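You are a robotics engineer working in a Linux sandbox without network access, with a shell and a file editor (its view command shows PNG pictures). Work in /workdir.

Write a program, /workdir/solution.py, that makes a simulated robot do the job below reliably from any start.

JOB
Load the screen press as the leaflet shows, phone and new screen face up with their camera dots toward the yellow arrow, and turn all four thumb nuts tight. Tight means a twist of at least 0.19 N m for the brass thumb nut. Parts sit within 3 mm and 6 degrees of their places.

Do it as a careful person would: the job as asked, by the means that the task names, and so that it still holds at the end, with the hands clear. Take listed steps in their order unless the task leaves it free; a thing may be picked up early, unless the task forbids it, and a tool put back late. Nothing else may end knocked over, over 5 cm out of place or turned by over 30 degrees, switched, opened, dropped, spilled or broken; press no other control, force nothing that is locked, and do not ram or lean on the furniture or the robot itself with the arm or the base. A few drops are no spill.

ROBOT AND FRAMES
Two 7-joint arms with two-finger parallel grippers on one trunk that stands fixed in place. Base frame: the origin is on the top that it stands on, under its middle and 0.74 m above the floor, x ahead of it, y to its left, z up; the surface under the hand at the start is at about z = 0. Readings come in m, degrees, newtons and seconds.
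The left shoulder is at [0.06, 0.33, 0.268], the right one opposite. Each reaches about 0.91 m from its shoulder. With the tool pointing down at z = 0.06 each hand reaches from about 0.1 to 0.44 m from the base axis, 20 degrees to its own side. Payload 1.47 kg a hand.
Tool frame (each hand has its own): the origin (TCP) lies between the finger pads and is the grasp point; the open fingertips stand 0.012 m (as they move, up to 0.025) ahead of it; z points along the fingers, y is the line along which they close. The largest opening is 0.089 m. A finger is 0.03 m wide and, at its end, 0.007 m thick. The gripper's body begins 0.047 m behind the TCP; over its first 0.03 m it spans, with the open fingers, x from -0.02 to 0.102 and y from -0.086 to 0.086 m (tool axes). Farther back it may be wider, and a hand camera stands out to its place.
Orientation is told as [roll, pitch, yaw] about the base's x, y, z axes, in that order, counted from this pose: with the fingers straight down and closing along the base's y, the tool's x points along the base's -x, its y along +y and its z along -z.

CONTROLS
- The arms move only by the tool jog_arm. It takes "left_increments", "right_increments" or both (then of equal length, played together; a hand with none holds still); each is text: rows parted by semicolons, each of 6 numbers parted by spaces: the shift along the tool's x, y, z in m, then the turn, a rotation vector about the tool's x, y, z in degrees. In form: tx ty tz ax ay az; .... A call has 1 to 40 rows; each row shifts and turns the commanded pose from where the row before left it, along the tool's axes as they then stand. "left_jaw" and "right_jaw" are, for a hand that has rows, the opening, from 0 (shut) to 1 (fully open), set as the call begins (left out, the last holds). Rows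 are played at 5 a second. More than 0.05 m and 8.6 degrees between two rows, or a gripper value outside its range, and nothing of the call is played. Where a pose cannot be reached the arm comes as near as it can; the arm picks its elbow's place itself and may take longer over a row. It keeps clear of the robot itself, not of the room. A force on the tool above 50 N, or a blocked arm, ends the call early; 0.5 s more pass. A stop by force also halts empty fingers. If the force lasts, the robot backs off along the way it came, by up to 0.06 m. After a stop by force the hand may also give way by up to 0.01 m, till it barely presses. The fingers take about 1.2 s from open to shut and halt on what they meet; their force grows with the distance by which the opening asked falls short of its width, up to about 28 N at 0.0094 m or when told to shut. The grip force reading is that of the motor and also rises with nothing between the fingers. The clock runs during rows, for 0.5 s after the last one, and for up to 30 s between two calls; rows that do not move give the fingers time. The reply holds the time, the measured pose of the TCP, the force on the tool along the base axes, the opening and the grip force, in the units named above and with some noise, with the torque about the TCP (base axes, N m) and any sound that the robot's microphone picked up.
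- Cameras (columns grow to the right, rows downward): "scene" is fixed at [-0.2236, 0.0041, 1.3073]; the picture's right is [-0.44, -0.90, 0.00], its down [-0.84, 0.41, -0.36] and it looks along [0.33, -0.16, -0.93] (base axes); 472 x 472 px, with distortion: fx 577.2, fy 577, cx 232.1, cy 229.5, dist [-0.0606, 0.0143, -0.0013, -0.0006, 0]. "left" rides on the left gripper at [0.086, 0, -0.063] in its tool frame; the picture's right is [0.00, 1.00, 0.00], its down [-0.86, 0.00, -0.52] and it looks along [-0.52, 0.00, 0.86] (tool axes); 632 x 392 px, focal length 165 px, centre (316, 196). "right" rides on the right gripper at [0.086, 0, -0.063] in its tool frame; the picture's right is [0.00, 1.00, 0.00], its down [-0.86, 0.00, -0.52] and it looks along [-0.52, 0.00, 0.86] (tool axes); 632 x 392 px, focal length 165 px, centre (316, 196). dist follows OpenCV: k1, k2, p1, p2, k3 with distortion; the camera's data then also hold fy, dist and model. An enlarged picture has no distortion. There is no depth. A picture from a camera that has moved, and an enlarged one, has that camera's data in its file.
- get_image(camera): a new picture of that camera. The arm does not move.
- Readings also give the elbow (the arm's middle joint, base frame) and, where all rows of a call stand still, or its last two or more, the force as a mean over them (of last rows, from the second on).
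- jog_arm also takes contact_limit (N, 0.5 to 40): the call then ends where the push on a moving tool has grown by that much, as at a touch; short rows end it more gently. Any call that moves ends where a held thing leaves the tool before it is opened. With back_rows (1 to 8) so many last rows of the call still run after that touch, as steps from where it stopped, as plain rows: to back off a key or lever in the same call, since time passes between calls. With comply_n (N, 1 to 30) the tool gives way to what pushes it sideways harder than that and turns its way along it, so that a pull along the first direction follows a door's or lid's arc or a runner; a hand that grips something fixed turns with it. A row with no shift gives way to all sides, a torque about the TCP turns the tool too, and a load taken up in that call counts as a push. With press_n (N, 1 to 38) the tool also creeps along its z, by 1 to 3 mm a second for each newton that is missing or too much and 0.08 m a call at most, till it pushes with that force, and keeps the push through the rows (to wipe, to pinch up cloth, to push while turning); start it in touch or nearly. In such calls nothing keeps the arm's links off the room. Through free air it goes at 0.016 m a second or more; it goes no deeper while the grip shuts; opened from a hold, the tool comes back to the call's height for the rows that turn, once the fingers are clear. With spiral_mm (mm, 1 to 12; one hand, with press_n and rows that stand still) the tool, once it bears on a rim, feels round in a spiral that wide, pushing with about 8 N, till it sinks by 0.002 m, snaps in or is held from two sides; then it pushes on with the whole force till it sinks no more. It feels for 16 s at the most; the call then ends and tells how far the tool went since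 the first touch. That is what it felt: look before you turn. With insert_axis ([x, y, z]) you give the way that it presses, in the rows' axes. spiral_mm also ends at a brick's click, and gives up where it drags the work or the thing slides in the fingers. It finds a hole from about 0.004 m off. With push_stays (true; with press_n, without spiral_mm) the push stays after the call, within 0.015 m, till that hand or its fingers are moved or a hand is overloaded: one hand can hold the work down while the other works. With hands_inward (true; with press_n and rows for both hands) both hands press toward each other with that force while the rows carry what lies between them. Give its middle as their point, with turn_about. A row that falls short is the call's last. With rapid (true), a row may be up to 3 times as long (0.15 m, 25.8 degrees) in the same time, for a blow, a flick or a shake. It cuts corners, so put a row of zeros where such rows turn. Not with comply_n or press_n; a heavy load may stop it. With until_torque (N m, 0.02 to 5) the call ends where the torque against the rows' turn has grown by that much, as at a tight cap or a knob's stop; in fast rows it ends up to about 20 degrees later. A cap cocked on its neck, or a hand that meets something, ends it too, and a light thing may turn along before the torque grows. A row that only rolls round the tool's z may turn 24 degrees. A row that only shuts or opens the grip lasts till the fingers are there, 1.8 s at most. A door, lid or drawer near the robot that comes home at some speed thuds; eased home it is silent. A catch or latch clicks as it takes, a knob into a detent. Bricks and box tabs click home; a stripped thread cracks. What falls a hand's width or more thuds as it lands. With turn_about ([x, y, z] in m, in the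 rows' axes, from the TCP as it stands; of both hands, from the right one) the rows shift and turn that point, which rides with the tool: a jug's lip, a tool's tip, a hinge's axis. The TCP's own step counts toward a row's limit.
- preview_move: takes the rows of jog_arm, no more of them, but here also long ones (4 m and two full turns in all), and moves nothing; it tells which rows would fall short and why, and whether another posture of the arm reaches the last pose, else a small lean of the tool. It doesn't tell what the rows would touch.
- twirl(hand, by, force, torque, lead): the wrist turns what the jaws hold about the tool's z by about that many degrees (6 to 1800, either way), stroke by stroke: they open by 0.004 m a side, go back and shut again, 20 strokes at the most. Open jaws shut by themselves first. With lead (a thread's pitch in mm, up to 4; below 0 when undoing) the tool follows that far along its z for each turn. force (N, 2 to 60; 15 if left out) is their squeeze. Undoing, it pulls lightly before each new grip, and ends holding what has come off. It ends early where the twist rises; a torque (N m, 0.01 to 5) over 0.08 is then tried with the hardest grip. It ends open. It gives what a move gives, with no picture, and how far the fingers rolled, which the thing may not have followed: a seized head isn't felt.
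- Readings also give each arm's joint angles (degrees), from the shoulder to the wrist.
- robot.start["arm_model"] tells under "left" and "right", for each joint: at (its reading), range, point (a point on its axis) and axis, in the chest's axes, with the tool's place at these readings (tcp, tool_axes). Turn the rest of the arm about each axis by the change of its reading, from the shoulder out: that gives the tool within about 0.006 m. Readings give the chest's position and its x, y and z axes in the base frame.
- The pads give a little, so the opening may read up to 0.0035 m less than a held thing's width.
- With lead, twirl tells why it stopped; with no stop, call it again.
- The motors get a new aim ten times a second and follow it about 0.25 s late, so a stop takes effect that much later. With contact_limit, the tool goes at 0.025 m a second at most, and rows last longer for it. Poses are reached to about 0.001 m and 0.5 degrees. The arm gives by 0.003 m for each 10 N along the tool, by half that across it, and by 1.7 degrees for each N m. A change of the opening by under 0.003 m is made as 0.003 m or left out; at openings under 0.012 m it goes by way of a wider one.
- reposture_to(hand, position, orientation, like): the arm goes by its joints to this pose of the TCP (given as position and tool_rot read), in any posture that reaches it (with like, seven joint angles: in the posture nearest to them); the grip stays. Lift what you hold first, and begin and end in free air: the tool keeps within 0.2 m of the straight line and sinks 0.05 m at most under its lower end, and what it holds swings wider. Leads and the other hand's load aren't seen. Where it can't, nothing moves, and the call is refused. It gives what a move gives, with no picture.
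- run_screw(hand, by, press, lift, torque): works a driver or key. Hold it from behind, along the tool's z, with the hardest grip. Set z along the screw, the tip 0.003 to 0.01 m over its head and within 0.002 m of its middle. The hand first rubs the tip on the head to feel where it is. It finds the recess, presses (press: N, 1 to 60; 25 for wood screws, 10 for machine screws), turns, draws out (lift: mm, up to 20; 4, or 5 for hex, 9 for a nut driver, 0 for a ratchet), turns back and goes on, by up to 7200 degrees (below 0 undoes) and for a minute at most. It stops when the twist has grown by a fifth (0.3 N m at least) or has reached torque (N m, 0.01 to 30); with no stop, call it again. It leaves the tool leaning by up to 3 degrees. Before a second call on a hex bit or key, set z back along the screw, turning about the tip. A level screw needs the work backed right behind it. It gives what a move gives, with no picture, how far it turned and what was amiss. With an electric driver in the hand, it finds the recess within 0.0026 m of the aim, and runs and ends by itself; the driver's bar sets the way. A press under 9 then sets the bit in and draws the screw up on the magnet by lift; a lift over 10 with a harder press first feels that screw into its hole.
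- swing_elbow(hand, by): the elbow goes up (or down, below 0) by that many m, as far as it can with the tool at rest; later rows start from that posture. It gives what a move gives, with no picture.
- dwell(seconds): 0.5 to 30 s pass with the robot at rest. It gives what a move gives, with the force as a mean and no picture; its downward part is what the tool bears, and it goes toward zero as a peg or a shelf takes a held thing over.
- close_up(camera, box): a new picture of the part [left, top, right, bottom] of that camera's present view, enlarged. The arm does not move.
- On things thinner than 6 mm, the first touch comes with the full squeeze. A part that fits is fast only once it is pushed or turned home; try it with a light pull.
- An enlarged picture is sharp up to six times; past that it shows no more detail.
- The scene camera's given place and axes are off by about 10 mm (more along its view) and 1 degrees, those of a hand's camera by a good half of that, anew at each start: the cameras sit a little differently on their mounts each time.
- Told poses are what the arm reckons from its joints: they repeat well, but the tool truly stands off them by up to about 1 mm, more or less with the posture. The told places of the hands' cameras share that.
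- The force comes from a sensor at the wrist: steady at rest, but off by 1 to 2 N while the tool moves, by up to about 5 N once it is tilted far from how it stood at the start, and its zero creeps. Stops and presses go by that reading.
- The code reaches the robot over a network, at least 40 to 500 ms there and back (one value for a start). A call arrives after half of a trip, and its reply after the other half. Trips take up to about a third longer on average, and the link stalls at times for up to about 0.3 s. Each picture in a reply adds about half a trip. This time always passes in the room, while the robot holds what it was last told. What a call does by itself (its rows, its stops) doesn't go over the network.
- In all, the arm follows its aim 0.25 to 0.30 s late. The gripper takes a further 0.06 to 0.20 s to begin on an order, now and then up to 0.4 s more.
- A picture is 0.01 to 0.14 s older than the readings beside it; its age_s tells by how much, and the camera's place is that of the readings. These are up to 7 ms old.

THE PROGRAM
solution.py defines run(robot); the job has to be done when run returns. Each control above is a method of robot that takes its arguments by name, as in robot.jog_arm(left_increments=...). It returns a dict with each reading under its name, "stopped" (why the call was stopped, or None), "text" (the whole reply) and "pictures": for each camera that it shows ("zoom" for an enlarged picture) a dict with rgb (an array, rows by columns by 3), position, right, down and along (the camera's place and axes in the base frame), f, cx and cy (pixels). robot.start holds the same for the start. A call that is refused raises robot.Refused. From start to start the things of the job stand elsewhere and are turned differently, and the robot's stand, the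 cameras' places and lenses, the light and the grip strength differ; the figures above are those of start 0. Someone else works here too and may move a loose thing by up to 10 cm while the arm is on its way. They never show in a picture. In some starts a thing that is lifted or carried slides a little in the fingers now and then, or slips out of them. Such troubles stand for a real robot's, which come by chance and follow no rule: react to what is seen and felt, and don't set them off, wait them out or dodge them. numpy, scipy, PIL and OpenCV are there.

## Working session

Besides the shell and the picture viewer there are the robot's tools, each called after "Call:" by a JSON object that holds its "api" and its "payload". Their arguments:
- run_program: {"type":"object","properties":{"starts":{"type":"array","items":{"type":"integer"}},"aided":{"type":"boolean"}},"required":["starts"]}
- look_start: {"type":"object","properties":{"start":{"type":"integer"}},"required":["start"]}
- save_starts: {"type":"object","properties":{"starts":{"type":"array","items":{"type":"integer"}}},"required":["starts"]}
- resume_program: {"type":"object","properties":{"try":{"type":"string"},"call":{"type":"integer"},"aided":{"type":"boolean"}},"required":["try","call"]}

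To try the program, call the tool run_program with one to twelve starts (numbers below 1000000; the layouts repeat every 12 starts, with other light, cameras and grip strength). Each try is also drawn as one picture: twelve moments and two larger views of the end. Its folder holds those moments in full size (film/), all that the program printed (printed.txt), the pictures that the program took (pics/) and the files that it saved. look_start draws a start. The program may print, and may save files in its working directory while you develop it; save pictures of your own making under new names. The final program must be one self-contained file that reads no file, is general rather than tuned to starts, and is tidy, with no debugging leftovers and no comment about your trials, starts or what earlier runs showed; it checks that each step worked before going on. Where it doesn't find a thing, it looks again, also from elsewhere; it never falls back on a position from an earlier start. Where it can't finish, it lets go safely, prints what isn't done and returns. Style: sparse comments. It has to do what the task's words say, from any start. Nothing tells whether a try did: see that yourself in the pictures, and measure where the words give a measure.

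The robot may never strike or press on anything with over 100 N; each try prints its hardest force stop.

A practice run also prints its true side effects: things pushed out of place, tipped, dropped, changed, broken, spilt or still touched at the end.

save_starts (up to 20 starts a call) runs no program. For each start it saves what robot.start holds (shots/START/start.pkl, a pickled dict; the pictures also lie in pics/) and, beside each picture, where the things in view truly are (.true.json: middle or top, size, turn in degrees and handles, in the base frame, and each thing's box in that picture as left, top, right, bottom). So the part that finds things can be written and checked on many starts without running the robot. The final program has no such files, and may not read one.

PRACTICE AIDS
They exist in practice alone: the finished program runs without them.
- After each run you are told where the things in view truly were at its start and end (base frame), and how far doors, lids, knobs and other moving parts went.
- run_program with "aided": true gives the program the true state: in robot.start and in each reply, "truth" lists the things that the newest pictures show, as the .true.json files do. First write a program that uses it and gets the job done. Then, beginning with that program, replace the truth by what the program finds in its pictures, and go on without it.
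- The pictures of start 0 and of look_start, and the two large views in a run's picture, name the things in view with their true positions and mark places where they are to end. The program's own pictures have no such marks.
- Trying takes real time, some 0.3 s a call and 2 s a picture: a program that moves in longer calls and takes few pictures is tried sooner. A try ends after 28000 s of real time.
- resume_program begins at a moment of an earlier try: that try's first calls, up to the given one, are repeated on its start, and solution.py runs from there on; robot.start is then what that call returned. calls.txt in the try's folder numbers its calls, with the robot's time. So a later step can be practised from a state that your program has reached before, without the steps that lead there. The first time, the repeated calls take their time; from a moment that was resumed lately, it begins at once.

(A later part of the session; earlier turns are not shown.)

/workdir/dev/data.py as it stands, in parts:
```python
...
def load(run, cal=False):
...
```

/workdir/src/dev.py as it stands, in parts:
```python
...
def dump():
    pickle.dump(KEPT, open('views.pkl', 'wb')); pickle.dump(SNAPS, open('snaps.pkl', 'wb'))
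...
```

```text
truly, at the end (base frame, m): blue bed mat middle [0.232, -0.173, 0.018], turned -90.0 degrees; purple phone body middle [0.232, -0.172, 0.023], turned -90.0 degrees; new glass screen middle [0.233, -0.173, 0.028], turned -92.0 degrees; yellow cushion pad middle [0.231, -0.173, 0.031], turned -92.0 degrees; silver pressure plate middle [0.232, -0.174, 0.037], turned -92.0 degrees; red stop peg middle [0.165, -0.19, 0.022], turned -82.0 degrees; white spacer sleeve middle [0.277, -0.124, 0.028], turned 98.0 degrees; red stop peg middle [0.258, -0.138, 0.022], turned -79.0 degrees; white spacer sleeve middle [0.277, -0.221, 0.028], turned -23.0 degrees; red stop peg middle [0.206, -0.206, 0.022], turned 85.0 degrees; white spacer sleeve middle [0.187, -0.124, 0.028], turned 70.0 degrees; red stop peg middle [0.299, -0.154, 0.022], turned -123.0 degrees; white spacer sleeve middle [0.187, -0.222, 0.028], turned -104.0 degrees; green cross bar middle [0.188, -0.172, 0.045], turned -90.0 degrees; green cross bar middle [0.277, -0.171, 0.045], turned 89.0 degrees; orange job token middle [0.151, -0.13, 0.019], turned -36.0 degrees
25 -0.116  0.16 ] it found no way there; nothing moved
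refused right [-15. -17.  50. 142.  92.   6.   4.] [-18.   1.  61. 130. 125. -25. -65.] [ 0.483 -0.132  0.191] it found no way there; nothing moved
   held [-0.78 -0.88  0.62] [ 0.   0.5 -0. ] 0.78 0.0267
   lower [-0.89  0.15  0.45] [-2.9  1.2  0.8]
  seated 41 [ -29.   18.   99.  146.  151.  -40. -128.]
   twirl [ 0.1876 -0.1231  0.0817] [-24.  34. 100. 149. 133. -48.  74.] ['fingers rolled: 1080.0', 'strokes: 7'] [-0.04 -0.09  0.01]
   twirl [ 0.1879 -0.1239  0.0789] [-25.   3.  84. 144. 175. -35. 155.] ['fingers rolled: 1030.0', 'strokes: 7'] [-0.1  -0.06  0.02]
   twirl [ 0.1884 -0.1229  0.079 ] [-26.  21.  97. 147. 147. -40. 103.] ['fingers rolled: 85.0', 'strokes: 3', 'stopped: the twist at the wrist rose to the torque asked for'] [-0.1  -0.06  0.02]
  check [-0.2 -0.5  0.2] 0.46 t 1605.5
thumb nut [ 0.466 -0.418  0.012] 0.83 call 838
  seen right [ 0.4646 -0.4157  0.006 ] [-1.   2.1 -5.8] 0.82 2
  near 105 0 True [-0.6  0.3  1.1] 0.85 [-0.3  0.   0.6] 0.77 [-45.  40.  48. 108. 142. -50.  97.]
   held [ 0.42 -0.79 -0.83] [-0.  -0.9  0. ] 0.82 0.0248
   held [-0.71 -0.88  0.44] [ 0.   0.1 -0. ] 0.73 0.0248
   held [-0.35 -0.91  0.09] [-0.  -0.2  0. ] 0.86 0.0248
   lower [-0.55  0.09  2.46] [-0.6  0.5 -0.2]
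   spiral [-1.25 -0.31 -0.24] [-1.9  0.6  7.5]  it sank and bears again, or is held from two sides; the com
  seated -50 [-21.  24.  78. 136. 144. -44. -47.]
   twirl [ 0.2773 -0.1229  0.0821] [ 17.  10.  31. 133. 170. -38. 106.] ['fingers rolled: 1080.0', 'strokes: 7'] [-0.09 -0.1   0.01]
   twirl [ 0.2776 -0.1224  0.0777] [ 26.  10.  21. 133. 173. -37. 154.] ['fingers rolled: 950.0', 'strokes: 6'] [-0.09 -0.1   0.01]
   twirl [ 0.2773 -0.123   0.0772] [ 18.  11.  30. 133. 170. -37. 103.] ['fingers rolled: 147.0', 'strokes: 3', 'stopped: the twist at the wrist rose to the torque asked for'] [-0.04 -0.13  0.01]
  check [ 0.3 -0.5  0.3] 0.37 t 1809.0
job token [0.226 0.182 0.015] 0.81 call 880
  seen left [0.2264 0.1818 0.0157] [ 0.8 -0.2  0.2] 0.8 2
  near 120 0 True [-0.5  0.3  0.1] 0.87 [-0.1 -0.1 -0.4] 0.81 [ 17. -34.  36. 176.  33.  37. 140.]
   held [0.33 0.45 0.45] [ 0.   0.2 -0. ] 0.74 0.0251
   held [-0.39  0.45  0.85] [ 0.   1.1 -0. ] 0.8 0.0251
   held [0.48 0.54 0.38] [-0.  -0.2  0. ] 0.61 0.0251
   lower [-0.11 -0.37  0.59] [-0.2  0.2  0.3]
   spiral [-1.91 -0.47 -0.11] [-0.2  2.1  7.9] 
  seated 167 [  74.   18.    5.  129.   -4.   33. -111.]
  check [-0.5 -0.1  0.2] 0.9 t 1873.1

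start 46: the program ran to its end; ended at 1030 s after 588 calls; force stops 0; side effects: none; picture: runs/030_start46/film.png
truly, at the start (base frame, m): blue bed mat middle [0.195, -0.041, 0.015], turned -91.0 degrees; purple phone body middle [0.198, 0.049, 0.017], turned -91.0 degrees; new glass screen middle [0.195, -0.295, 0.014], turned -92.0 degrees; yellow cushion pad middle [0.192, -0.384, 0.015], turned -92.0 degrees; silver pressure plate middle [0.188, -0.474, 0.017], turned -92.0 degrees; white spacer sleeve middle [0.099, -0.069, 0.012], turned 10.0 degrees; red stop peg middle [0.298, 0.224, 0.016], turned -61.0 degrees; white spacer sleeve middle [0.041, 0.109, 0.012], turned -167.0 degrees; red stop peg middle [0.332, 0.119, 0.016], turned 155.0 degrees; white spacer sleeve middle [0.405, 0.084, 0.012], turned 166.0 degrees; green cross bar middle [0.303, -0.337, 0.017], turned -90.0 degrees; green cross bar middle [0.345, -0.337, 0.017], turned -90.0 degrees; orange job token middle [0.295, 0.174, 0.016], turned -78.0 degrees; brass thumb nut middle [0.398, -0.523, 0.007], turned 166.0 degrees; brass thumb nut middle [0.294, -0.577, 0.007], turned 69.0 degrees; brass thumb nut middle [0.133, -0.579, 0.007], turned 55.0 degrees
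truly, at the end (base frame, m): blue bed mat middle [0.231, -0.173, 0.018], turned -90.0 degrees; purple phone body middle [0.23, -0.173, 0.023], turned -90.0 degrees; new glass screen middle [0.232, -0.173, 0.028], turned -90.0 degrees; yellow cushion pad middle [0.232, -0.173, 0.031], turned -90.0 degrees; silver pressure plate middle [0.23, -0.173, 0.037], turned 90.0 degrees; red stop peg middle [0.164, -0.19, 0.022], turned 171.0 degrees; white spacer sleeve middle [0.187, -0.221, 0.028], turned -57.0 degrees; red stop peg middle [0.299, -0.154, 0.022], turned -162.0 degrees; white spacer sleeve middle [0.041, 0.109, 0.012], turned -167.0 degrees; red stop peg middle [0.258, -0.139, 0.022], turned -55.0 degrees; red stop peg middle [0.206, -0.206, 0.022], turned 142.0 degrees; white spacer sleeve middle [0.405, 0.084, 0.012], turned 166.0 degrees; green cross bar middle [0.303, -0.337, 0.017], turned -90.0 degrees; green cross bar middle [0.345, -0.337, 0.017], turned -90.0 degrees; orange job token middle [0.295, 0.174, 0.016], turned -78.0 degrees; brass thumb nut middle [0.398, -0.523, 0.007], turned 166.0 degrees
[ 12.  -7. -56. 155. 168. -30. 149.]
   held [ 1.95 -0.4  -0.27] [ 0.   0.1 -0. ] 0.87 0.058
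   held [ 1.27 -0.39  0.06] [ 0.   0.4 -0.1] 0.82 0.058
refused right [ 12. -25. -46. 153. 155. -48. 168.] [-20.  20.  71. 119. 157. -56.  76.] [ 0.325 -0.116  0.16 ] it found no way there; nothing moved
   held [ 1.79 -0.38 -0.1 ] [-0.  -0.1  0. ] 0.82 0.058
   lower [-0.54 -0.25 -0.86] [ 0.1 -0.   0.6]
  seated -180 [-34.  16.  88. 149. 150. -33.  78.]
  check [-2.2 -0.8 -0. ] 0.93 t 957.6
white sleeve [ 0.098 -0.07   0.012] 0.88 call 539
  seen right [ 0.0982 -0.0702  0.0122] [ 0.5 -0.5 -0.2] 0.86 2
  near -15 0 True [-0.2 -0.4 -0.1] 0.92 [-0.1 -0.2 -0.1] 0.83 [ 79. -21.   3. 170.   2.  31.  95.]
   held [ 0.97 -0.37  0.21] [-0.   0.5 -0. ] 0.86 0.0133
   held [ 0.87 -0.38  0.29] [-0.   0.4 -0. ] 0.85 0.0133
refused right [ 79. -41.   3. 160.   2.  60.  95.] [ 88. -27. -34. 157. 160. -48. -29.] [ 0.186 -0.222  0.125] it found no way there; nothing moved
refused right [ 81. -34. -14. 158.  82.   7.  32.] [ 88. -27. -34. 157. 160. -48. -29.] [ 0.186 -0.222  0.125] it found no way there; nothing moved
refused right [ 81. -34. -14. 158.  82.   7.  32.] [ 84. -30. -24. 158. 121. -20.   2.] [ 0.311 -0.09   0.173] it found no way there; nothing moved
   held [ 0.57 -0.37  0.37] [-0.   0.2 -0. ] 0.82 0.0133
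   lower [-0.14 -0.58 46.86] [ 0.1  0.1 -0.3]
   spiral [ 0.56  0.82 -0.44] [ 0.1 -0.4  2. ]  it sank and bears again, or is held from two sides; the com
  seated -81 [ 92. -12. -43. 161. 162. -29. -34.]
  check [-0.1  0.1  0.2] 0.76 t 1026.9
white sleeve [ 0.076 -0.024  0.012] 0.81 call 587
TROUBLE no way to grip the white sleeve
white sleeve [ 0.076 -0.024  0.012] 0.81 call 588
TROUBLE no way to grip the white sleeve
white sleeve [ 0.076 -0.024  0.012] 0.81 call 588
TROUBLE no way to grip the white sleeve
white sleeve [ 0.076 -0.024  0.012] 0.81 call 588
TROUBLE no way to grip the white sleeve
white sleeve [ 0.076 -0.024  0.012] 0.81 call 588
TROUBLE no way to grip the white sleeve
white sleeve [ 0.076 -0.024  0.012] 0.81 call 588
TROUBLE no way to grip the white sleeve
white sleeve [ 0.076 -0.024  0.012] 0.81 call 588
TROUBLE no way to grip the white sleeve
white sleeve [ 0.076 -0.024  0.012] 0.81 call 588
TROUBLE no way to grip the white sleeve
white sleeve [ 0.076 -0.024  0.012] 0.81 call 588
TROUBLE no way to grip the white sleeve
white sleeve [ 0.076 -0.024  0.012] 0.81 call 588
TROUBLE no way to grip the white sleeve
Not done: the white sleeve does not go in

start 47: the program ran to its end; ended at 1804 s after 875 calls; force stops 0; side effects: none; picture: runs/030_start47/film.png
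truly, at the start (base frame, m): blue bed mat middle [0.177, -0.055, 0.015], turned -90.0 degrees; purple phone body middle [0.177, 0.035, 0.017], turned -90.0 degrees; new glass screen middle [0.192, -0.302, 0.014], turned -90.0 degrees; yellow cushion pad middle [0.192, -0.392, 0.015], turned -90.0 degrees; silver pressure plate middle [0.192, -0.482, 0.017], turned -90.0 degrees; red stop peg middle [0.396, -0.201, 0.016], turned -71.0 degrees; white spacer sleeve middle [0.368, -0.135, 0.012], turned -15.0 degrees; red stop peg middle [0.401, 0.182, 0.016], turned 76.0 degrees; white spacer sleeve middle [0.271, 0.162, 0.012], turned -125.0 degrees; red stop peg middle [0.175, 0.109, 0.016], turned -71.0 degrees; white spacer sleeve middle [0.219, 0.148, 0.012], turned -3.0 degrees; red stop peg middle [0.396, -0.01, 0.016], turned 108.0 degrees; white spacer sleeve middle [0.366, -0.199, 0.012], turned 76.0 degrees; green cross bar middle [0.35, -0.328, 0.017], turned -89.0 degrees; green cross bar middle [0.392, -0.327, 0.017], turned -89.0 degrees; orange job token middle [0.124, 0.167, 0.016], turned -76.0 degrees
truly, at the end (base frame, m): blue bed mat middle [0.233, -0.17, 0.018], turned 91.0 degrees; purple phone body middle [0.23, -0.171, 0.023], turned -89.0 degrees; new glass screen middle [0.232, -0.174, 0.028], turned -91.0 degrees; yellow cushion pad middle [0.234, -0.173, 0.031], turned 89.0 degrees; silver pressure plate middle [0.232, -0.174, 0.037], turned -91.0 degrees; red stop peg middle [0.206, -0.206, 0.022], turned 159.0 degrees; white spacer sleeve middle [0.278, -0.22, 0.028], turned -136.0 degrees; red stop peg middle [0.299, -0.152, 0.022], turned -45.0 degrees; white spacer sleeve middle [0.277, -0.122, 0.028], turned 14.0 degrees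; red stop peg middle [0.258, -0.137, 0.022], turned -170.0 degrees; white spacer sleeve middle [0.187, -0.122, 0.028], turned 100.0 degrees; white spacer sleeve middle [0.187, -0.22, 0.028], turned -100.0 degrees; green cross bar middle [0.277, -0.171, 0.045], turned -90.0 degrees; green cross bar middle [0.187, -0.172, 0.045], turned 91.0 degrees; orange job token middle [0.124, 0.167, 0.016], turned -76.0 degrees; brass thumb nut middle [0.081, -0.146, 0.007], turned 148.0 degrees
7. -130.] [ 0.156 -0.24   0.236] it found no way there; nothing moved
refused right [ -12.   21.   82.  147.  156.  -66. -129.] [ -27.   24.  100.  144.  158.  -76. -129.] [ 0.155 -0.235  0.178] it found no way there; nothing moved
refused right [ -12.   21.   82.  147.  156.  -66. -129.] [ -20.   23.   91.  146.  157.  -71. -129.] [ 0.155 -0.236  0.151] it found no way there; nothing moved
refused right [ -12.   23.   84.  147.  154.  -67. -138.] [ -31.   23.  103.  145.  158.  -76. -130.] [ 0.156 -0.24   0.176] it found no way there; nothing moved
refused right [ -12.   23.   84.  147.  154.  -67. -138.] [ -22.   23.   93.  146.  156.  -71. -134.] [ 0.156 -0.239  0.151] it found no way there; nothing moved
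TROUBLE the right arm is refused its way
thumb nut [ 0.042 -0.211  0.011] 0.84 call 854
refused right [ 56. -26. -57. 119. 158. -77.  30.] [ -10.   26.  111.  151.  162.  -57. -136.] [ 0.047 -0.189  0.125] it found no way there; nothing moved
refused right [ 29.   0.  21. 135. 160. -67. -53.] [ -10.   26.  111.  151.  162.  -57. -136.] [ 0.047 -0.189  0.125] it found no way there; nothing moved
refused right [  9.  14.  67. 143. 161. -62. -94.] [ -10.   26.  111.  151.  162.  -57. -136.] [ 0.047 -0.189  0.125] it found no way there; nothing moved
refused right [  -1.   23.   90.  147.  159.  -60. -112.] [ -10.   26.  111.  151.  162.  -57. -136.] [ 0.047 -0.189  0.125] it found no way there; nothing moved
refused right [  -1.   23.   90.  147.  159.  -60. -112.] [  -5.   25.  101.  149.  161.  -59. -124.] [ 0.07 -0.19  0.12] it found no way there; nothing moved
TROUBLE the right arm is refused its way
thumb nut [ 0.042 -0.211  0.011] 0.84 call 865
refused right [ 55. -25. -56. 119. 158. -77.  28.] [ -9.  35.  90. 145. 163. -61.  56.] [ 0.07  -0.182  0.125] it found no way there; nothing moved
refused right [ 23.   5.  18. 132. 161. -69.  42.] [ -9.  35.  90. 145. 163. -61.  56.] [ 0.07  -0.182  0.125] it found no way there; nothing moved
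refused right [  8.  20.  53. 138. 162. -65.  49.] [ -9.  35.  90. 145. 163. -61.  56.] [ 0.07  -0.182  0.125] it found no way there; nothing moved
refused right [  8.  20.  53. 138. 162. -65.  49.] [ -0.  27.  72. 141. 163. -63.  52.] [ 0.118 -0.198  0.111] it found no way there; nothing moved
refused right [  5.  23.  62. 140. 163. -64.  50.] [ -0.  27.  72. 141. 163. -63.  52.] [ 0.118 -0.198  0.111] it found no way there; nothing moved
TROUBLE the right arm is refused its way
Not done: the thumb nut does not go in
```

```bash
cd /workdir; for s in 36 37 38 39 40 41 42 43 44 45 46 47; do echo "== $s refused $(grep -c '^refused' runs/030_start$s/printed.txt)"; grep -E 'STOP|SOUND|LOST|TROUBLE|aside|preview|no room|other posture|calibrated|leaflet' runs/030_start$s/printed.txt | cut -c1-170 | uniq -c | awk 'NR<=16'; done
```

```text
== 36 refused 60
      1 leaflet (array([ 0.4558, -0.1078,  0.    ]), 0.12275979755763719, np.float64(0.39443211861531263))
      1 calibrated left 28 [  5.9  -2.  -17.3] [-0.52  0.32  0.15] [ 0.231  -0.1726  0.016 ] -0.2 [-0.02 -0.03] rms 0.12
      1 calibrated right 27 [  7.9   2.1 -19.6] [0.51 0.09 0.04] [ 0.2313 -0.1711  0.016 ] 0.14 [0.01 0.01] rms 0.27
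      1 leaflet (array([ 0.4511, -0.0933,  0.    ]), 0.13182979597602093, np.float64(0.5680882137990534))
      6 TROUBLE the right arm is refused its way
      1   aside [ 0.38 -0.24  0.  ] [ 0.2 -0.8 -0.7]
      1 TROUBLE the fingers do not close on the thumb nut
      1    twirl [ 0.277  -0.2202  0.0785] [-42.   2.  71. 144. 176. -35. 174.] ['fingers rolled: 2.0', 'strokes: 5', 'stopped: the arm has no room for the strokes'] [ 0.12  0.18
      1    twirl [ 0.2765 -0.2207  0.0789] [-48.   2.  76. 144. 176. -35. 174.] ['fingers rolled: 2.0', 'strokes: 5', 'stopped: the arm has no room for the strokes'] [ 0.    0.14
      1    twirl [ 0.2774 -0.2208  0.0789] [-50.   3.  78. 144. 176. -35. 174.] ['fingers rolled: 2.0', 'strokes: 5', 'stopped: the arm has no room for the strokes'] [ 0.01  0.12
      1    twirl [ 0.2763 -0.2216  0.0788] [-57.   3.  84. 144. 176. -35. 174.] ['fingers rolled: 2.0', 'strokes: 5', 'stopped: the arm has no room for the strokes'] [-0.16  0.06
      1   aside [ 0.38 -0.18  0.  ] [ 0.4  0.2 -0.5]
== 37 refused 25
      1 leaflet (array([ 0.4432, -0.1297,  0.    ]), 0.09166390442088661, np.float64(0.3722742219160789))
      1 calibrated left 32 [3.6 0.2 6.9] [-0.11 -0.15  0.1 ] [ 0.2325 -0.1716  0.016 ] 0.22 [ 0.   -0.01] rms 0.23
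      1 calibrated right 32 [ 0.  -4.4  7.4] [ 0.23  0.02 -0.23] [ 0.233  -0.1724  0.016 ] 0.04 [ 0.   -0.02] rms 0.2
      1 leaflet (array([ 0.4428, -0.1249,  0.    ]), -0.732369785497624, np.float64(0.33119235352587967))
      1 TROUBLE the pressure plate does not go in
      1   aside [0.26 0.1  0.  ] [ 0.1  0.7 12.9]
      1    twirl [ 0.1858 -0.223   0.081 ] [ 51. -14. -10. 159. 177. -34. 174.] ['fingers rolled: 3.0', 'strokes: 3', 'stopped: the arm has no room for the strokes'] [0.01 0.14 0
      1    twirl [ 0.1851 -0.224   0.0809] [ 53. -14. -12. 159. 177. -35. 174.] ['fingers rolled: 3.0', 'strokes: 3', 'stopped: the arm has no room for the strokes'] [0.03 0.15 0
      1    twirl [ 0.1846 -0.225   0.0809] [ 54. -14. -14. 159. 177. -35. 173.] ['fingers rolled: 3.0', 'strokes: 3', 'stopped: the arm has no room for the strokes'] [0.06 0.2  0
      1    twirl [ 0.1838 -0.2259  0.081 ] [ 55. -15. -16. 159. 177. -35. 174.] ['fingers rolled: 3.0', 'strokes: 3', 'stopped: the arm has no room for the strokes'] [0.03 0.   0
      1    twirl [ 0.1834 -0.2268  0.0811] [ 56. -15. -17. 160. 176. -35. 174.] ['fingers rolled: 3.0', 'strokes: 3', 'stopped: the arm has no room for the strokes'] [0.05 0.05 0
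      1    twirl [ 0.1869 -0.2243  0.0809] [ 55. -14. -16. 159. 177. -35. 174.] ['fingers rolled: 3.0', 'strokes: 3', 'stopped: the arm has no room for the strokes'] [0.03 0.01 0
      1    twirl [ 0.1864 -0.2253  0.081 ] [ 56. -15. -18. 159. 176. -35. 174.] ['fingers rolled: 3.0', 'strokes: 3', 'stopped: the arm has no room for the strokes'] [0.03 0.03 0
      1    twirl [ 0.1854 -0.2262  0.0812] [ 58. -16. -20. 160. 176. -34. 174.] ['fingers rolled: 3.0', 'strokes: 3', 'stopped: the arm has no room for the strokes'] [0.05 0.19 0
      1 TROUBLE the fingers meet something beside the thumb nut
== 38 refused 18
      1 leaflet (array([ 0.4479, -0.1252,  0.    ]), 1.3489598385164232, np.float64(0.3068483728665568))
      1 calibrated left 32 [0.9 6.6 0.6] [ 0.77  0.19 -0.47] [ 0.2322 -0.1718  0.016 ] 0.02 [-0.06  0.1 ] rms 0.31
      1 calibrated right 32 [  3.6   0.7 -15.5] [ 0.49  0.09 -0.21] [ 0.2327 -0.1728  0.016 ] -0.16 [0.01 0.01] rms 0.26
      1 leaflet (array([ 0.4505, -0.1175, -0.    ]), 0.4246456992496329, np.float64(0.5300793492387571))
      1 STOP 403 reposture_to stopped (right hand): the held thing left the tool; the commanded pose is now the measured one
      1 SOUND 403 heard: thud
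      1 other posture right [ -1.  -2.  29. 132. 155. -63. -38.] [  57.6  -26.6  -57.5  119.   157.3  -77.4 -152.9]
      1 TROUBLE stopped (right hand): the held thing left the tool; the commanded pose is now the measured one
      1 LOST cushion pad [ 0.3148 -0.4329  0.2894]
      8 TROUBLE no way to grip the cushion pad
== 39 refused 24
      1 leaflet (array([ 0.4465, -0.1529,  0.    ]), -1.687471803380139, np.float64(0.3727358944072129))
      1 calibrated left 31 [-2.8  3.4  1.1] [-0.07  0.6   0.05] [ 0.2323 -0.1717  0.016 ] 0.01 [0.01 0.04] rms 0.32
      1 calibrated right 32 [-4.   1.3 -8.3] [-0.55  0.15 -0.16] [ 0.2323 -0.1728  0.016 ] 0.17 [ 0.   -0.09] rms 0.28
      1 leaflet (array([ 0.4491, -0.153 ,  0.    ]), -0.7799209660080079, np.float64(0.39830485136346466))
      1   aside [ 0.38 -0.18  0.  ] [-0.1  0.1 -0.5]
      1   aside [0.26 0.02 0.  ] [ 0.3  0.4 -0.8]
      1 STOP 836 reposture_to stopped (right hand): the force on the tool passed its limit at 50 N (the readings are from after the stop); the commanded pose is now the measured 
      1 other posture right [ -88.   25.   81.  128.  149.  -52. -168.] [-38.8  -6.5  42.1 151.   65.4  -1.8 -95. ]
      1 TROUBLE stopped (right hand): the force on the tool passed its limit at 50 N (the readings are from after the stop); the commanded pose is now the measured one
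      2 TROUBLE the fingers meet something beside the thumb nut
      1   aside [0.26 0.08 0.  ] [-0.3 -0.1  1.6]
== 40 refused 25
      1 leaflet (array([ 0.4424, -0.1931,  0.    ]), -0.18496412348309746, np.float64(0.3652269325935829))
      1 calibrated left 31 [ 1.7  2.2 -4.6] [ 0.23  0.66 -0.06] [ 0.2321 -0.172   0.016 ] 0.04 [-0.01 -0.03] rms 0.18
      1 calibrated right 32 [ 1.  -1.2  6. ] [-0.4  -0.35 -0.32] [ 0.2322 -0.171   0.016 ] 0.06 [ 0.02 -0.04] rms 0.28
      1 leaflet (array([ 0.4433, -0.1792,  0.    ]), 0.25211461398789, np.float64(0.4183813911232624))
      1 STOP 767 jog_arm stopped in row 5 (right hand): the held thing left the tool; the commanded pose is now the measured one
      1 TROUBLE stopped in row 5 (right hand): the held thing left the tool; the commanded pose is now the measured one
      1 LOST thumb nut [ 0.0795 -0.5028  0.1127]
      9 TROUBLE no way to grip the thumb nut
== 41 refused 61
      1 leaflet (array([ 0.4464, -0.1332,  0.    ]), 1.157615690338072, np.float64(0.39606166865700765))
      1 calibrated left 29 [-2.3  0.8 -4.5] [-0.15  0.25  0.22] [ 0.2321 -0.1719  0.016 ] 0.06 [-0.   -0.01] rms 0.2
      1 calibrated right 29 [-4.1 -3.3 -8.2] [ 0.2  -0.34  0.06] [ 0.2325 -0.1724  0.016 ] 0.01 [ 0. -0.] rms 0.2
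      1 leaflet (array([ 0.4438, -0.1311,  0.    ]), 0.7771717882675574, np.float64(0.5981854482518993))
      2 TROUBLE the right arm is refused its way
      1 TROUBLE no way to seat the white sleeve
      1   aside [ 0.38 -0.18  0.  ] [ 0.7 -0.7 -0.6]
      1 STOP 751 jog_arm stopped in row 6 (right hand): the held thing left the tool; the commanded pose is now the measured one
      1 TROUBLE stopped in row 6 (right hand): the held thing left the tool; the commanded pose is now the measured one
      1 LOST thumb nut [ 0.3042 -0.5846  0.125 ]
      1    twirl [ 0.1857 -0.2226  0.0809] [ 52. -14. -10. 159. 177. -35. 174.] ['fingers rolled: 3.0', 'strokes: 3', 'stopped: the arm has no room for the strokes'] [ 0.29 -0.11
      1    twirl [ 0.1857 -0.2229  0.081 ] [ 53. -14. -12. 159. 177. -35. 174.] ['fingers rolled: 3.0', 'strokes: 3', 'stopped: the arm has no room for the strokes'] [ 0.22 -0.14
      1    twirl [ 0.1859 -0.2229  0.081 ] [ 55. -14. -14. 159. 177. -35. 174.] ['fingers rolled: 3.0', 'strokes: 3', 'stopped: the arm has no room for the strokes'] [ 0.42  0.  
      1    twirl [ 0.1862 -0.2228  0.0811] [ 56. -14. -16. 158. 177. -35. 174.] ['fingers rolled: 3.0', 'strokes: 3', 'stopped: the arm has no room for the strokes'] [ 0.23 -0.07
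      1    twirl [ 0.1862 -0.2229  0.0812] [ 57. -14. -17. 158. 176. -35. 174.] ['fingers rolled: 3.0', 'strokes: 3', 'stopped: the arm has no room for the strokes'] [ 0.28 -0.09
      1    twirl [ 0.1865 -0.2231  0.0819] [ 58. -14. -19. 158. 177. -35. 174.] ['fingers rolled: 3.0', 'strokes: 3', 'stopped: the arm has no room for the strokes'] [ 0.27 -0.05
== 42 refused 17
      1 leaflet (array([ 0.4426, -0.1473,  0.    ]), -0.20520685451127593, np.float64(0.3861417361522644))
      1 calibrated left 32 [ 2.6  3.9 -0.2] [-0.03  0.26  0.05] [ 0.232  -0.1717  0.016 ] 0.16 [-0.01 -0.03] rms 0.23
      1 calibrated right 31 [-1.9  3.4  8.5] [-0.28  0.   -0.36] [ 0.2324 -0.1707  0.016 ] 0.01 [ 0.04 -0.05] rms 0.23
      1 leaflet (array([ 0.4469, -0.1432,  0.    ]), 0.023625085667114517, np.float64(0.4954675486638659))
      1 STOP 382 reposture_to stopped (right hand): the held thing left the tool; the commanded pose is now the measured one
      1 SOUND 382 heard: thud
      1 other posture right [ -2.  -4.  30. 132. 156. -62. -39.] [ 19.  -16.5  -5.7 128.5 161.4 -63.8 -83. ]
      1 TROUBLE stopped (right hand): the held thing left the tool; the commanded pose is now the measured one
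      1 LOST cushion pad [ 0.3329 -0.3479  0.2659]
      1 other posture right [-54.  -1.  63. 126. -13. -82.  61.] [   5.6  -27.4    4.4  134.1  167.3   64.  -114.6]
== 43 refused 81
      1 leaflet (array([ 0.4498, -0.144 ,  0.    ]), -0.16072007710771022, np.float64(0.45471791066811723))
      1 calibrated left 31 [-2.8 -0.9 -5.4] [-0.47  0.31  0.08] [ 0.232  -0.1722  0.016 ] 0.17 [-0. -0.] rms 0.19
      1 calibrated right 30 [  3.5   2.7 -10.4] [ 0.05 -0.63  0.3 ] [ 0.2316 -0.1708  0.016 ] -0.03 [0.01 0.01] rms 0.18
      1 leaflet (array([ 0.4508, -0.1454,  0.    ]), -0.21842168411052906, np.float64(0.6465126055094556))
      3 TROUBLE the right arm is refused its way
      1   aside [ 0.3  -0.28  0.  ] [ 0.7 -0.6 -0.3]
      1   aside [ 0.3  -0.28  0.  ] [ 0.5 -0.3  0.1]
      1 TROUBLE the thumb nut has moved
      1 TROUBLE the thumb nut is not where it was
      1    twirl [ 0.2767 -0.2209  0.0816] [-42.   2.  71. 144. 176. -36. 175.] ['head pan, tilt: [-25.2, 65.8]', 'fingers rolled: 292.0', 'strokes: 7', 'stopped: the arm has no 
      1    twirl [ 0.2767 -0.221   0.0816] [-42.   2.  71. 144. 176. -36. 175.] ['head pan, tilt: [-25.2, 65.8]', 'fingers rolled: 2.0', 'strokes: 5', 'stopped: the arm has no ro
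      1    twirl [ 0.2762 -0.2215  0.0815] [-45.   2.  73. 144. 176. -36. 175.] ['head pan, tilt: [-25.2, 65.8]', 'fingers rolled: 3.0', 'strokes: 5', 'stopped: the arm has no ro
      1    twirl [ 0.2761 -0.2215  0.0814] [-45.   2.  73. 144. 176. -36. 175.] ['head pan, tilt: [-25.2, 65.8]', 'fingers rolled: 2.0', 'strokes: 5', 'stopped: the arm has no ro
      1    twirl [ 0.2761 -0.2216  0.0813] [-45.   2.  73. 144. 176. -36. 175.] ['head pan, tilt: [-25.2, 65.8]', 'fingers rolled: 2.0', 'strokes: 5', 'stopped: the arm has no ro
      1    twirl [ 0.2761 -0.2216  0.0812] [-45.   2.  73. 144. 176. -36. 175.] ['head pan, tilt: [-25.2, 65.8]', 'fingers rolled: 2.0', 'strokes: 5', 'stopped: the arm has no ro
      1    twirl [ 0.276  -0.2216  0.0811] [-45.   2.  73. 144. 176. -36. 175.] ['head pan, tilt: [-25.2, 65.8]', 'fingers rolled: 2.0', 'strokes: 5', 'stopped: the arm has no ro
== 44 refused 20
      1 leaflet (array([ 0.4468, -0.227 ,  0.    ]), 1.496941749582149, np.float64(0.3539404208738198))
      1 calibrated left 30 [ 1.9 -1.6 -7.6] [-0.36  0.5   0.2 ] [ 0.2319 -0.1719  0.016 ] -0.03 [-0.04  0.03] rms 0.28
      1 calibrated right 32 [-5.3  3.3 12.8] [-0.21 -0.04 -0.36] [ 0.2324 -0.171   0.016 ] 0.03 [0.02 0.03] rms 0.24
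      1 leaflet (array([ 0.4469, -0.2143,  0.    ]), 1.6670424984392165, np.float64(0.470097800483853))
      1 other posture right [ 13.   0.  15. 132. 157. -55.  57.] [-17.6   0.5  46.7 132.5 156.4 -55.1  57.4]
      1 TROUBLE no way to seat the white sleeve
      1   aside [ 0.26 -0.06  0.  ] [ 0.6 -0.3 -0.7]
      1 TROUBLE the thumb nut has moved
      1 TROUBLE the thumb nut is not where it was
      1    twirl [ 0.2778 -0.2212  0.0781] [-30.   3.  58. 143. 176. -36. 175.] ['fingers rolled: 2.0', 'strokes: 5', 'stopped: the arm has no room for the strokes'] [-0.23 -0.01
      1    twirl [ 0.2778 -0.2212  0.078 ] [-30.   4.  58. 143. 176. -36. 175.] ['fingers rolled: 2.0', 'strokes: 5', 'stopped: the arm has no room for the strokes'] [-0.23  0.  
      1    twirl [ 0.2778 -0.2212  0.0779] [-30.   4.  58. 143. 176. -36. 175.] ['fingers rolled: 2.0', 'strokes: 5', 'stopped: the arm has no room for the strokes'] [-0.23  0.  
      1    twirl [ 0.2778 -0.2212  0.0778] [-30.   4.  58. 143. 176. -36. 175.] ['fingers rolled: 2.0', 'strokes: 5', 'stopped: the arm has no room for the strokes'] [-0.28  0.01
      1    twirl [ 0.2776 -0.2211  0.0774] [-30.   4.  58. 143. 176. -36. 176.] ['fingers rolled: 2.0', 'strokes: 5', 'stopped: the arm has no room for the strokes'] [-0.28  0.04
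      1    twirl [ 0.2775 -0.2212  0.0773] [-30.   4.  58. 143. 176. -36. 176.] ['fingers rolled: 2.0', 'strokes: 5', 'stopped: the arm has no room for the strokes'] [-0.25  0.  
      1    twirl [ 0.2775 -0.2212  0.0772] [-30.   4.  58. 143. 176. -36. 176.] ['fingers rolled: 2.0', 'strokes: 5', 'stopped: the arm has no room for the strokes'] [-0.26  0.02
== 45 refused 16
      1 leaflet (array([ 0.4448, -0.1499,  0.    ]), -0.04351332509547834, np.float64(0.3672964849530937))
      1 calibrated left 32 [-1.9 -5.  -2.9] [0.03 0.12 0.25] [ 0.2323 -0.1716  0.016 ] 0.09 [-0.02  0.09] rms 0.39
      1 calibrated right 31 [ 2.7  6.8 -8. ] [-0.12  0.02  0.66] [ 0.2334 -0.1719  0.016 ] -0.1 [ 0.05 -0.06] rms 0.32
      1 leaflet (array([ 0.4386, -0.1491,  0.    ]), -0.8084236017863283, np.float64(0.5943008024748555))
      1 TROUBLE the fingers do not close on the thumb nut
      1 TROUBLE the thumb nut is not where it was
      1 TROUBLE the fingers meet something beside the thumb nut
== 46 refused 43
      1 leaflet (array([ 0.4449, -0.1484,  0.    ]), 1.9281848672854325, np.float64(0.4456510187813175))
      1 calibrated left 32 [ 0.5  2.6 -0.6] [0.42 0.04 0.46] [ 0.2325 -0.172   0.016 ] 0.21 [0.01 0.  ] rms 0.33
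      1 calibrated right 29 [-9.3  5.6  1. ] [0.38 0.53 0.19] [ 0.2312 -0.1727  0.016 ] 0.03 [-0.02  0.09] rms 0.24
      1 leaflet (array([ 0.4449, -0.1446,  0.    ]), 0.629534617627644, np.float64(0.5147375290723893))
      8 TROUBLE the right arm is refused its way
      1   aside [ 0.38 -0.12  0.  ] [0.6 0.4 0.2]
     10 TROUBLE no way to grip the white sleeve
== 47 refused 91
      1 leaflet (array([ 0.4464, -0.1036,  0.    ]), -1.5512383232420073, np.float64(0.2760056041353345))
      1 calibrated left 27 [  0.8  -4.1 -10.8] [-0.    0.24  0.22] [ 0.2314 -0.1712  0.016 ] 0.06 [-0.01 -0.02] rms 0.17
      1 calibrated right 27 [ -0.2  -0.6 -10.3] [ 1.13 -0.01 -0.2 ] [ 0.2328 -0.1709  0.016 ] -0.04 [ 0.05 -0.05] rms 0.2
      1 leaflet (array([ 0.4367, -0.1071,  0.    ]), -0.33843049662003627, np.float64(0.38984430483848764))
     10 TROUBLE the right arm is refused its way
```

```bash
cd /workdir && for s in 37 41; do echo "== $s"; grep -n -m1 '^thumb' runs/030_start$s/printed.txt; sed -n "$(grep -n -m1 '^thumb' runs/030_start$s/printed.txt | cut -d: -f1),\$p" runs/030_start$s/printed.txt | grep -v '^refused\|held \[\|shut, and' | sed "s/'head pan[^]]*\]', //; s/'fingers rolled: //; s/'strokes: /s/" | cut -c1-150 | head -62; done
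```

```text
== 37
187:thumb nut [ 0.251 -0.572  0.006] 0.93 call 796
thumb nut [ 0.251 -0.572  0.006] 0.93 call 796
  seen right [ 0.2504 -0.5727  0.0067] [-0.6 -0.7  0.2] 0.89 2
  near -165 0 True [-0.4 -0.1  0.4] 0.91 [-0.  0. -0.] 0.89 [-94.  22.  51. 133. 152. -37. -37.]
   lower [0.12 0.26 7.87] [-0.9 -0.6  0.6]
   spiral [-0.88 -0.54 -1.33] [-1.5 -0.9  6.2]  it sank and bears again, or is held from two sides; the com
  seated 110 [ 86. -20. -34. 160. 160. -37. 139.]
   twirl [ 0.1865 -0.2218  0.081 ] [ 49. -14.  -6. 159. 176. -34. 146.] [450.0', s8'] [-0.01  0.07  0.02]
   twirl [ 0.1858 -0.223   0.081 ] [ 51. -14. -10. 159. 177. -34. 174.] [3.0', s3', 'stopped: the arm has no room for the strokes'] [0.01 0.14 0.04]
   twirl [ 0.1851 -0.224   0.0809] [ 53. -14. -12. 159. 177. -35. 174.] [3.0', s3', 'stopped: the arm has no room for the strokes'] [0.03 0.15 0.04]
   twirl [ 0.1846 -0.225   0.0809] [ 54. -14. -14. 159. 177. -35. 173.] [3.0', s3', 'stopped: the arm has no room for the strokes'] [0.06 0.2  0.05]
   twirl [ 0.1838 -0.2259  0.081 ] [ 55. -15. -16. 159. 177. -35. 174.] [3.0', s3', 'stopped: the arm has no room for the strokes'] [0.03 0.   0.06]
   twirl [ 0.1834 -0.2268  0.0811] [ 56. -15. -17. 160. 176. -35. 174.] [3.0', s3', 'stopped: the arm has no room for the strokes'] [0.05 0.05 0.03]
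   twirl [ 0.189  -0.2248  0.0806] [ 54. -14. -15. 159. 176. -34. 174.] [224.0', s7'] [-0.02  0.03  0.03]
   twirl [ 0.1869 -0.2243  0.0809] [ 55. -14. -16. 159. 177. -35. 174.] [3.0', s3', 'stopped: the arm has no room for the strokes'] [0.03 0.01 0.06]
   twirl [ 0.1864 -0.2253  0.081 ] [ 56. -15. -18. 159. 176. -35. 174.] [3.0', s3', 'stopped: the arm has no room for the strokes'] [0.03 0.03 0.02]
   twirl [ 0.1854 -0.2262  0.0812] [ 58. -16. -20. 160. 176. -34. 174.] [3.0', s3', 'stopped: the arm has no room for the strokes'] [0.05 0.19 0.02]
  check [-1.4 -2.8  1.1] 0.69 t 1533.3
thumb nut [ 0.412 -0.494  0.006] 0.83 call 849
  seen right [ 0.4126 -0.4939  0.0062] [ 0.6  0.3 -0.2] 0.86 2
  near 120 0 True [-0.3  0.1  0.6] 0.89 [-0.  -0.   0.2] 0.85 [-63.  38.  52. 115. 139. -48.  73.]
   lower [ 0.04 -0.06 -0.14] [-0.2  0.3  0.2]
  seated -7 [-56.  31. 100. 148. 137. -47. -95.]
   twirl [ 0.2779 -0.2215  0.0827] [-57.   3.  84. 144. 176. -36. 167.] [686.0', s10'] [0.   0.13 0.02]
   twirl [ 0.2773 -0.2212  0.0805] [-66.   2.  94. 144. 176. -35. 150.] [880.0', s6'] [0.03 0.05 0.01]
   twirl [ 0.2774 -0.2216  0.0785] [-56.  31. 100. 150. 134. -46.  74.] [633.0', s6', 'stopped: the twist at the wrist rose to the torque asked for'] 
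  check [ 0.3 -0.6  0.3] 0.46 t 1764.1
thumb nut [ 0.315 -0.484  0.011] 0.86 call 883
  seen right [ 0.3152 -0.4841  0.0118] [0.1 0.3 1. ] 0.86 2
  near 120 0 True [-0.5  0.7 -0. ] 0.95 [ 0.  -0.  -0.6] 0.77 [-75.  20.  53. 134. 153. -37.  59.]
TROUBLE the fingers meet something beside the thumb nut
thumb nut [ 0.315 -0.484  0.012] 0.86 call 899
  seen right [ 0.3151 -0.484   0.0115] [-0.1  0.2 -0.3] 0.87 2
  near 30 0 True [ 0.1 -0.1 -0. ] 0.94 [ 0.  -0.1 -0.1] 0.88 [-78.  21.  57. 135. 150. -37. 151.]
   lower [-0.23 -0.78 -0.09] [-1.7 -0.5  1.1]
  seated -10 [-27.  18.  97. 146. 152. -40. -78.]
   twirl [ 0.1862 -0.1242  0.082 ] [-27.  18.  96. 146. 152. -40. 102.] [1080.0', s7'] [0.05 0.11 0.02]
   twirl [ 0.1861 -0.123   0.0794] [-32.   2.  92. 145. 176. -35. 154.] [980.0', s6'] [0.03 0.08 0.03]
   twirl [ 0.1864 -0.1244  0.0793] [-25.  24.  98. 148. 142. -42.  96.] [123.0', s3', 'stopped: the twist at the wrist rose to the torque asked for'] 
  check [ 0.2 -1.1  0.3] 0.51 t 1978.1
thumb nut [ 0.401 -0.367  0.007] 0.83 call 935
  seen right [ 0.401  -0.3666  0.0063] [ 0.3  0.2 -0.3] 0.87 2
  near 120 0 True [-0.5  0.3  0.8] 0.91 [-0.2  0.   0.3] 0.87 [-49.  30.  55. 126. 143. -42.  92.]
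   lower [-0.27 -0.83  0.12] [-1.8 -1.2  1. ]
  seated -38 [-20.  26.  77. 134. 144. -45. -60.]
   twirl [ 0.2762 -0.1235  0.0818] [ 14.  10.  34. 133. 170. -38.  93.] [1080.0', s7'] [0.06 0.01 0.01]
   twirl [ 0.2762 -0.1225  0.0794] [ 24.  10.  22. 132. 173. -38. 150.] [960.0', s6'] [0.06 0.04 0.02]
   twirl [ 0.2763 -0.123   0.0792] [ 12.  12.  36. 132. 168. -38.  78.] [147.0', s3', 'stopped: the twist at the wrist rose to the torque asked for'] 
  check [-0.5 -0.4  0.4] 0.46 t 2179.3
job token [0.146 0.139 0.016] 0.77 call 976
  seen left [0.1463 0.1391 0.0155] [ 0.2  0.4 -0.6] 0.83 2
  near 150 0 True [-0.7  0.5  0.7] 0.89 [-0.  0. -0.] 0.81 [-24.  14.  99. 153. 154. -32.  68.]
   lower [-0.38 -0.54  0.48] [ 0.1 -0.2  0.2]
  seated -11 [ 75.  18.   4. 128.  -2.  34.  70.]
  check [-0.7 -0.6  0.1] 0.69 t 2240.3
== 41
186:thumb nut [ 0.302 -0.58   0.011] 0.93 call 729
thumb nut [ 0.302 -0.58   0.011] 0.93 call 729
  seen right [ 0.3048 -0.5848  0.0067] [ 2.8 -5.2 -4.8] 0.86 2
  near -165 0 True [-0.6 -0.4  0.3] 0.88 [-0.  -0.1 -0.2] 0.83 [-88.  32.  55. 123. 141. -44. -23.]
STOP 751 jog_arm stopped in row 6 (right hand): the held thing left the tool; the commanded pose is now the measured one
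TROUBLE stopped in row 6 (right hand): the held thing left the tool; the commanded pose is now the measured one
LOST thumb nut [ 0.3042 -0.5846  0.125 ]
thumb nut [ 0.117 -0.575  0.006] 0.87 call 753
  seen right [ 0.115  -0.5766  0.0064] [-1.6 -2.1  0. ] 0.83 2
  near 120 0 True [-0.3  0.5  0.2] 0.89 [ 0.1  0.  -0.3] 0.83 [  36.  -22. -100.  146.  141.  -37.   28.]
   lower [-0.21 -0.2  -0.5 ] [ 0.4 -0.1  1. ]
  seated 116 [ 91. -20. -40. 160. 159. -38. 134.]
   twirl [ 0.1867 -0.2214  0.0809] [ 52. -14. -10. 159. 176. -35. 150.] [460.0', s8'] [ 0.27 -0.06 -0.02]
   twirl [ 0.1857 -0.2226  0.0809] [ 52. -14. -10. 159. 177. -35. 174.] [3.0', s3', 'stopped: the arm has no room for the strokes'] [ 0.29 -0.11  0.02
   twirl [ 0.1857 -0.2229  0.081 ] [ 53. -14. -12. 159. 177. -35. 174.] [3.0', s3', 'stopped: the arm has no room for the strokes'] [ 0.22 -0.14  0.03
   twirl [ 0.1859 -0.2229  0.081 ] [ 55. -14. -14. 159. 177. -35. 174.] [3.0', s3', 'stopped: the arm has no room for the strokes'] [ 0.42  0.   -0.03
   twirl [ 0.1862 -0.2228  0.0811] [ 56. -14. -16. 158. 177. -35. 174.] [3.0', s3', 'stopped: the arm has no room for the strokes'] [ 0.23 -0.07  0.01
   twirl [ 0.1862 -0.2229  0.0812] [ 57. -14. -17. 158. 176. -35. 174.] [3.0', s3', 'stopped: the arm has no room for the strokes'] [ 0.28 -0.09 -0.04
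   twirl [ 0.1865 -0.2231  0.0819] [ 58. -14. -19. 158. 177. -35. 174.] [3.0', s3', 'stopped: the arm has no room for the strokes'] [ 0.27 -0.05  0.02
   twirl [ 0.1867 -0.2232  0.082 ] [ 58. -14. -20. 158. 176. -35. 174.] [3.0', s3', 'stopped: the arm has no room for the strokes'] [ 0.37 -0.06 -0.04
   twirl [ 0.1868 -0.2232  0.0822] [ 59. -14. -21. 158. 176. -35. 174.] [3.0', s3', 'stopped: the arm has no room for the strokes'] [ 0.28 -0.1   0.  
   twirl [ 0.187  -0.2232  0.0821] [ 60. -14. -23. 158. 177. -35. 174.] [3.0', s3', 'stopped: the arm has no room for the strokes'] [ 0.18 -0.2   0.  
  check [-2.  -2.2  0.7] 0.83 t 1473.3
thumb nut [ 0.454 -0.409  0.006] 0.88 call 802
  seen right [ 0.4538 -0.4094  0.0063] [-0.6 -0.5 -0.2] 0.76 2
  near -60 0 True [ 0.7 -0.3  0.5] 0.89 [ 0.2  0.1 -0.1] 0.75 [-48.  40.  52. 111. 139. -50. -94.]
   lower [0.69 0.11 7.47] [-0.6 -0.3  0.3]
   spiral [-0.61  0.01 -0.83] [-2.  -2.8  7.3]  it sank and bears again, or is held from two sides; the com
  seated -98 [-56.  28.  99. 148. 138. -45.  -4.]
   twirl [ 0.278  -0.2203  0.0828] [-47.   2.  75. 143. 176. -36. 174.] [201.0', s7', 'stopped: the arm has no room for the strokes'] [ 0.36 -0.12  0.
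   twirl [ 0.2773 -0.2211  0.0817] [-44.   2.  72. 143. 176. -36. 175.] [200.0', s7', 'stopped: the arm has no room for the strokes'] [ 0.25 -0.14 -0.
   twirl [ 0.2773 -0.2211  0.0816] [-44.   2.  72. 143. 176. -36. 175.] [2.0', s5', 'stopped: the arm has no room for the strokes'] [ 0.26 -0.14 -0.04
   twirl [ 0.2772 -0.2212  0.0815] [-43.   2.  72. 143. 176. -36. 175.] [2.0', s5', 'stopped: the arm has no room for the strokes'] [ 0.27 -0.17 -0.04
   twirl [ 0.2771 -0.2212  0.0814] [-43.   2.  72. 144. 176. -36. 175.] [2.0', s5', 'stopped: the arm has no room for the strokes'] [ 0.29 -0.14 -0.04
   twirl [ 0.2771 -0.2212  0.0813] [-43.   2.  71. 144. 176. -36. 175.] [2.0', s5', 'stopped: the arm has no room for the strokes'] [ 0.35 -0.2  -0.05
   twirl [ 0.2771 -0.2212  0.0812] [-43.   2.  71. 144. 176. -36. 176.] [2.0', s5', 'stopped: the arm has no room for the strokes'] [ 0.31 -0.14 -0.04
   twirl [ 0.2767 -0.2214  0.0808] [-43.   3.  71. 144. 176. -36. 176.] [2.0', s5', 'stopped: the arm has no room for the strokes'] [ 0.37 -0.08 -0.05
   twirl [ 0.2767 -0.2214  0.0807] [-43.   2.  71. 144. 176. -36. 176.] [2.0', s5', 'stopped: the arm has no room for the strokes'] [ 0.35 -0.11 -0.04
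   twirl [ 0.2766 -0.2214  0.0806] [-43.   3.  71. 144. 176. -36. 176.] [2.0', s5', 'stopped: the arm has no room for the strokes'] [ 0.37 -0.11 -0.04
  check [-2.6 -2.2  1.2] 0.69 t 1817.3
thumb nut [ 0.08  -0.217  0.006] 0.83 call 851
TROUBLE the right arm is refused its way
thumb nut [ 0.08  -0.217  0.006] 0.83 call 867
TROUBLE the right arm is refused its way
thumb nut [ 0.08  -0.217  0.006] 0.83 call 882
TROUBLE the right arm is refused its way
thumb nut [ 0.08  -0.217  0.006] 0.83 call 891
TROUBLE the right arm is refused its way
thumb nut [ 0.08  -0.217  0.006] 0.83 call 903
TROUBLE the right arm is refused its way
thumb nut [ 0.08  -0.217  0.006] 0.83 call 914
TROUBLE the right arm is refused its way
thumb nut [ 0.08  -0.217  0.006] 0.83 call 925
  seen right [ 0.0795 -0.216   0.0061] [-0.2  0.6 -0.2] 0.82 2
  seen right [ 0.0795 -0.2162  0.0061] [ 0.  -0.2 -0. ] 0.83 2
  seen right [ 0.0795 -0.2163  0.0058] [-0.  -0.1 -0.3] 0.83 2
  seen right [ 0.0794 -0.2161  0.0066] [-0.1  0.3  0.8] 0.77 2
  near -120 -42 False [ 0.3 -0.6  0.9] 0.78 [ 0.2 -0.2 -0.4] 0.72 [ 20.  45.  56. 140. 154. -60.  44.]
  aside [ 0.38 -0.18  0.  ] [ 1.1 -0.7 -0.1]
thumb nut [ 0.38  -0.18   0.006] 1.0 call 986
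  seen right [ 0.3817 -0.1814  0.0064] [ 1.7 -1.4 -0.1] 0.86 2
  near -150 0 True [-0.9 -0.8  1.1] 0.84 [ 0.  -0.  -0.1] 0.83 [-17.  32.  54. 123. 141. -44.  34.]
   lower [ 0.5   0.23 -1.72] [-0.6 -0.   0.4]
```

```bash
cd /workdir && cat > dev/t28.py <<'E'
import pickle,glob,numpy as np
ALL={}
for s in range(36,48):
    K=pickle.load(open(f'runs/030_start{s}/views.pkl','rb'))
    T=[]
    for k in K:
        if k['tag'] in ('survey','press'):
            for t in k['truth'] or []:
                if not any(u['name']==t['name'] and np.linalg.norm(np.subtract(u['centre'],t['centre']))<.006 for u in T): T.append(t)
    ALL[s%12]=T
    print(s,s%12,len(T),'nuts',[tuple(t['centre']) for t in T if 'nut' in t['name']],{t['name'] for t in T if t['name'].split()[-1] not in 'mat body screen pad plate bar peg sleeve nut token'})
pickle.dump(ALL,open('dev/all.pkl','wb'))
E
python dev/t28.py
```

```text
36 0 17 nuts [(0.171, -0.568, 0.007)] set()
37 1 16 nuts [] set()
38 2 19 nuts [(0.437, -0.381, 0.007), (-0.013, -0.218, 0.007), (0.323, -0.437, 0.012)] set()
39 3 16 nuts [] set()
40 4 17 nuts [(0.437, -0.572, 0.007)] set()
41 5 17 nuts [(0.304, -0.584, 0.007)] set()
42 6 16 nuts [] set()
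43 7 20 nuts [(0.024, -0.197, 0.007), (0.336, -0.635, 0.007), (0.34, -0.563, 0.007), (0.062, -0.522, 0.007)] set()
44 8 16 nuts [] set()
45 9 16 nuts [] set()
46 10 19 nuts [(0.398, -0.523, 0.007), (0.294, -0.577, 0.007), (0.133, -0.579, 0.007)] set()
47 11 16 nuts [] set()
```

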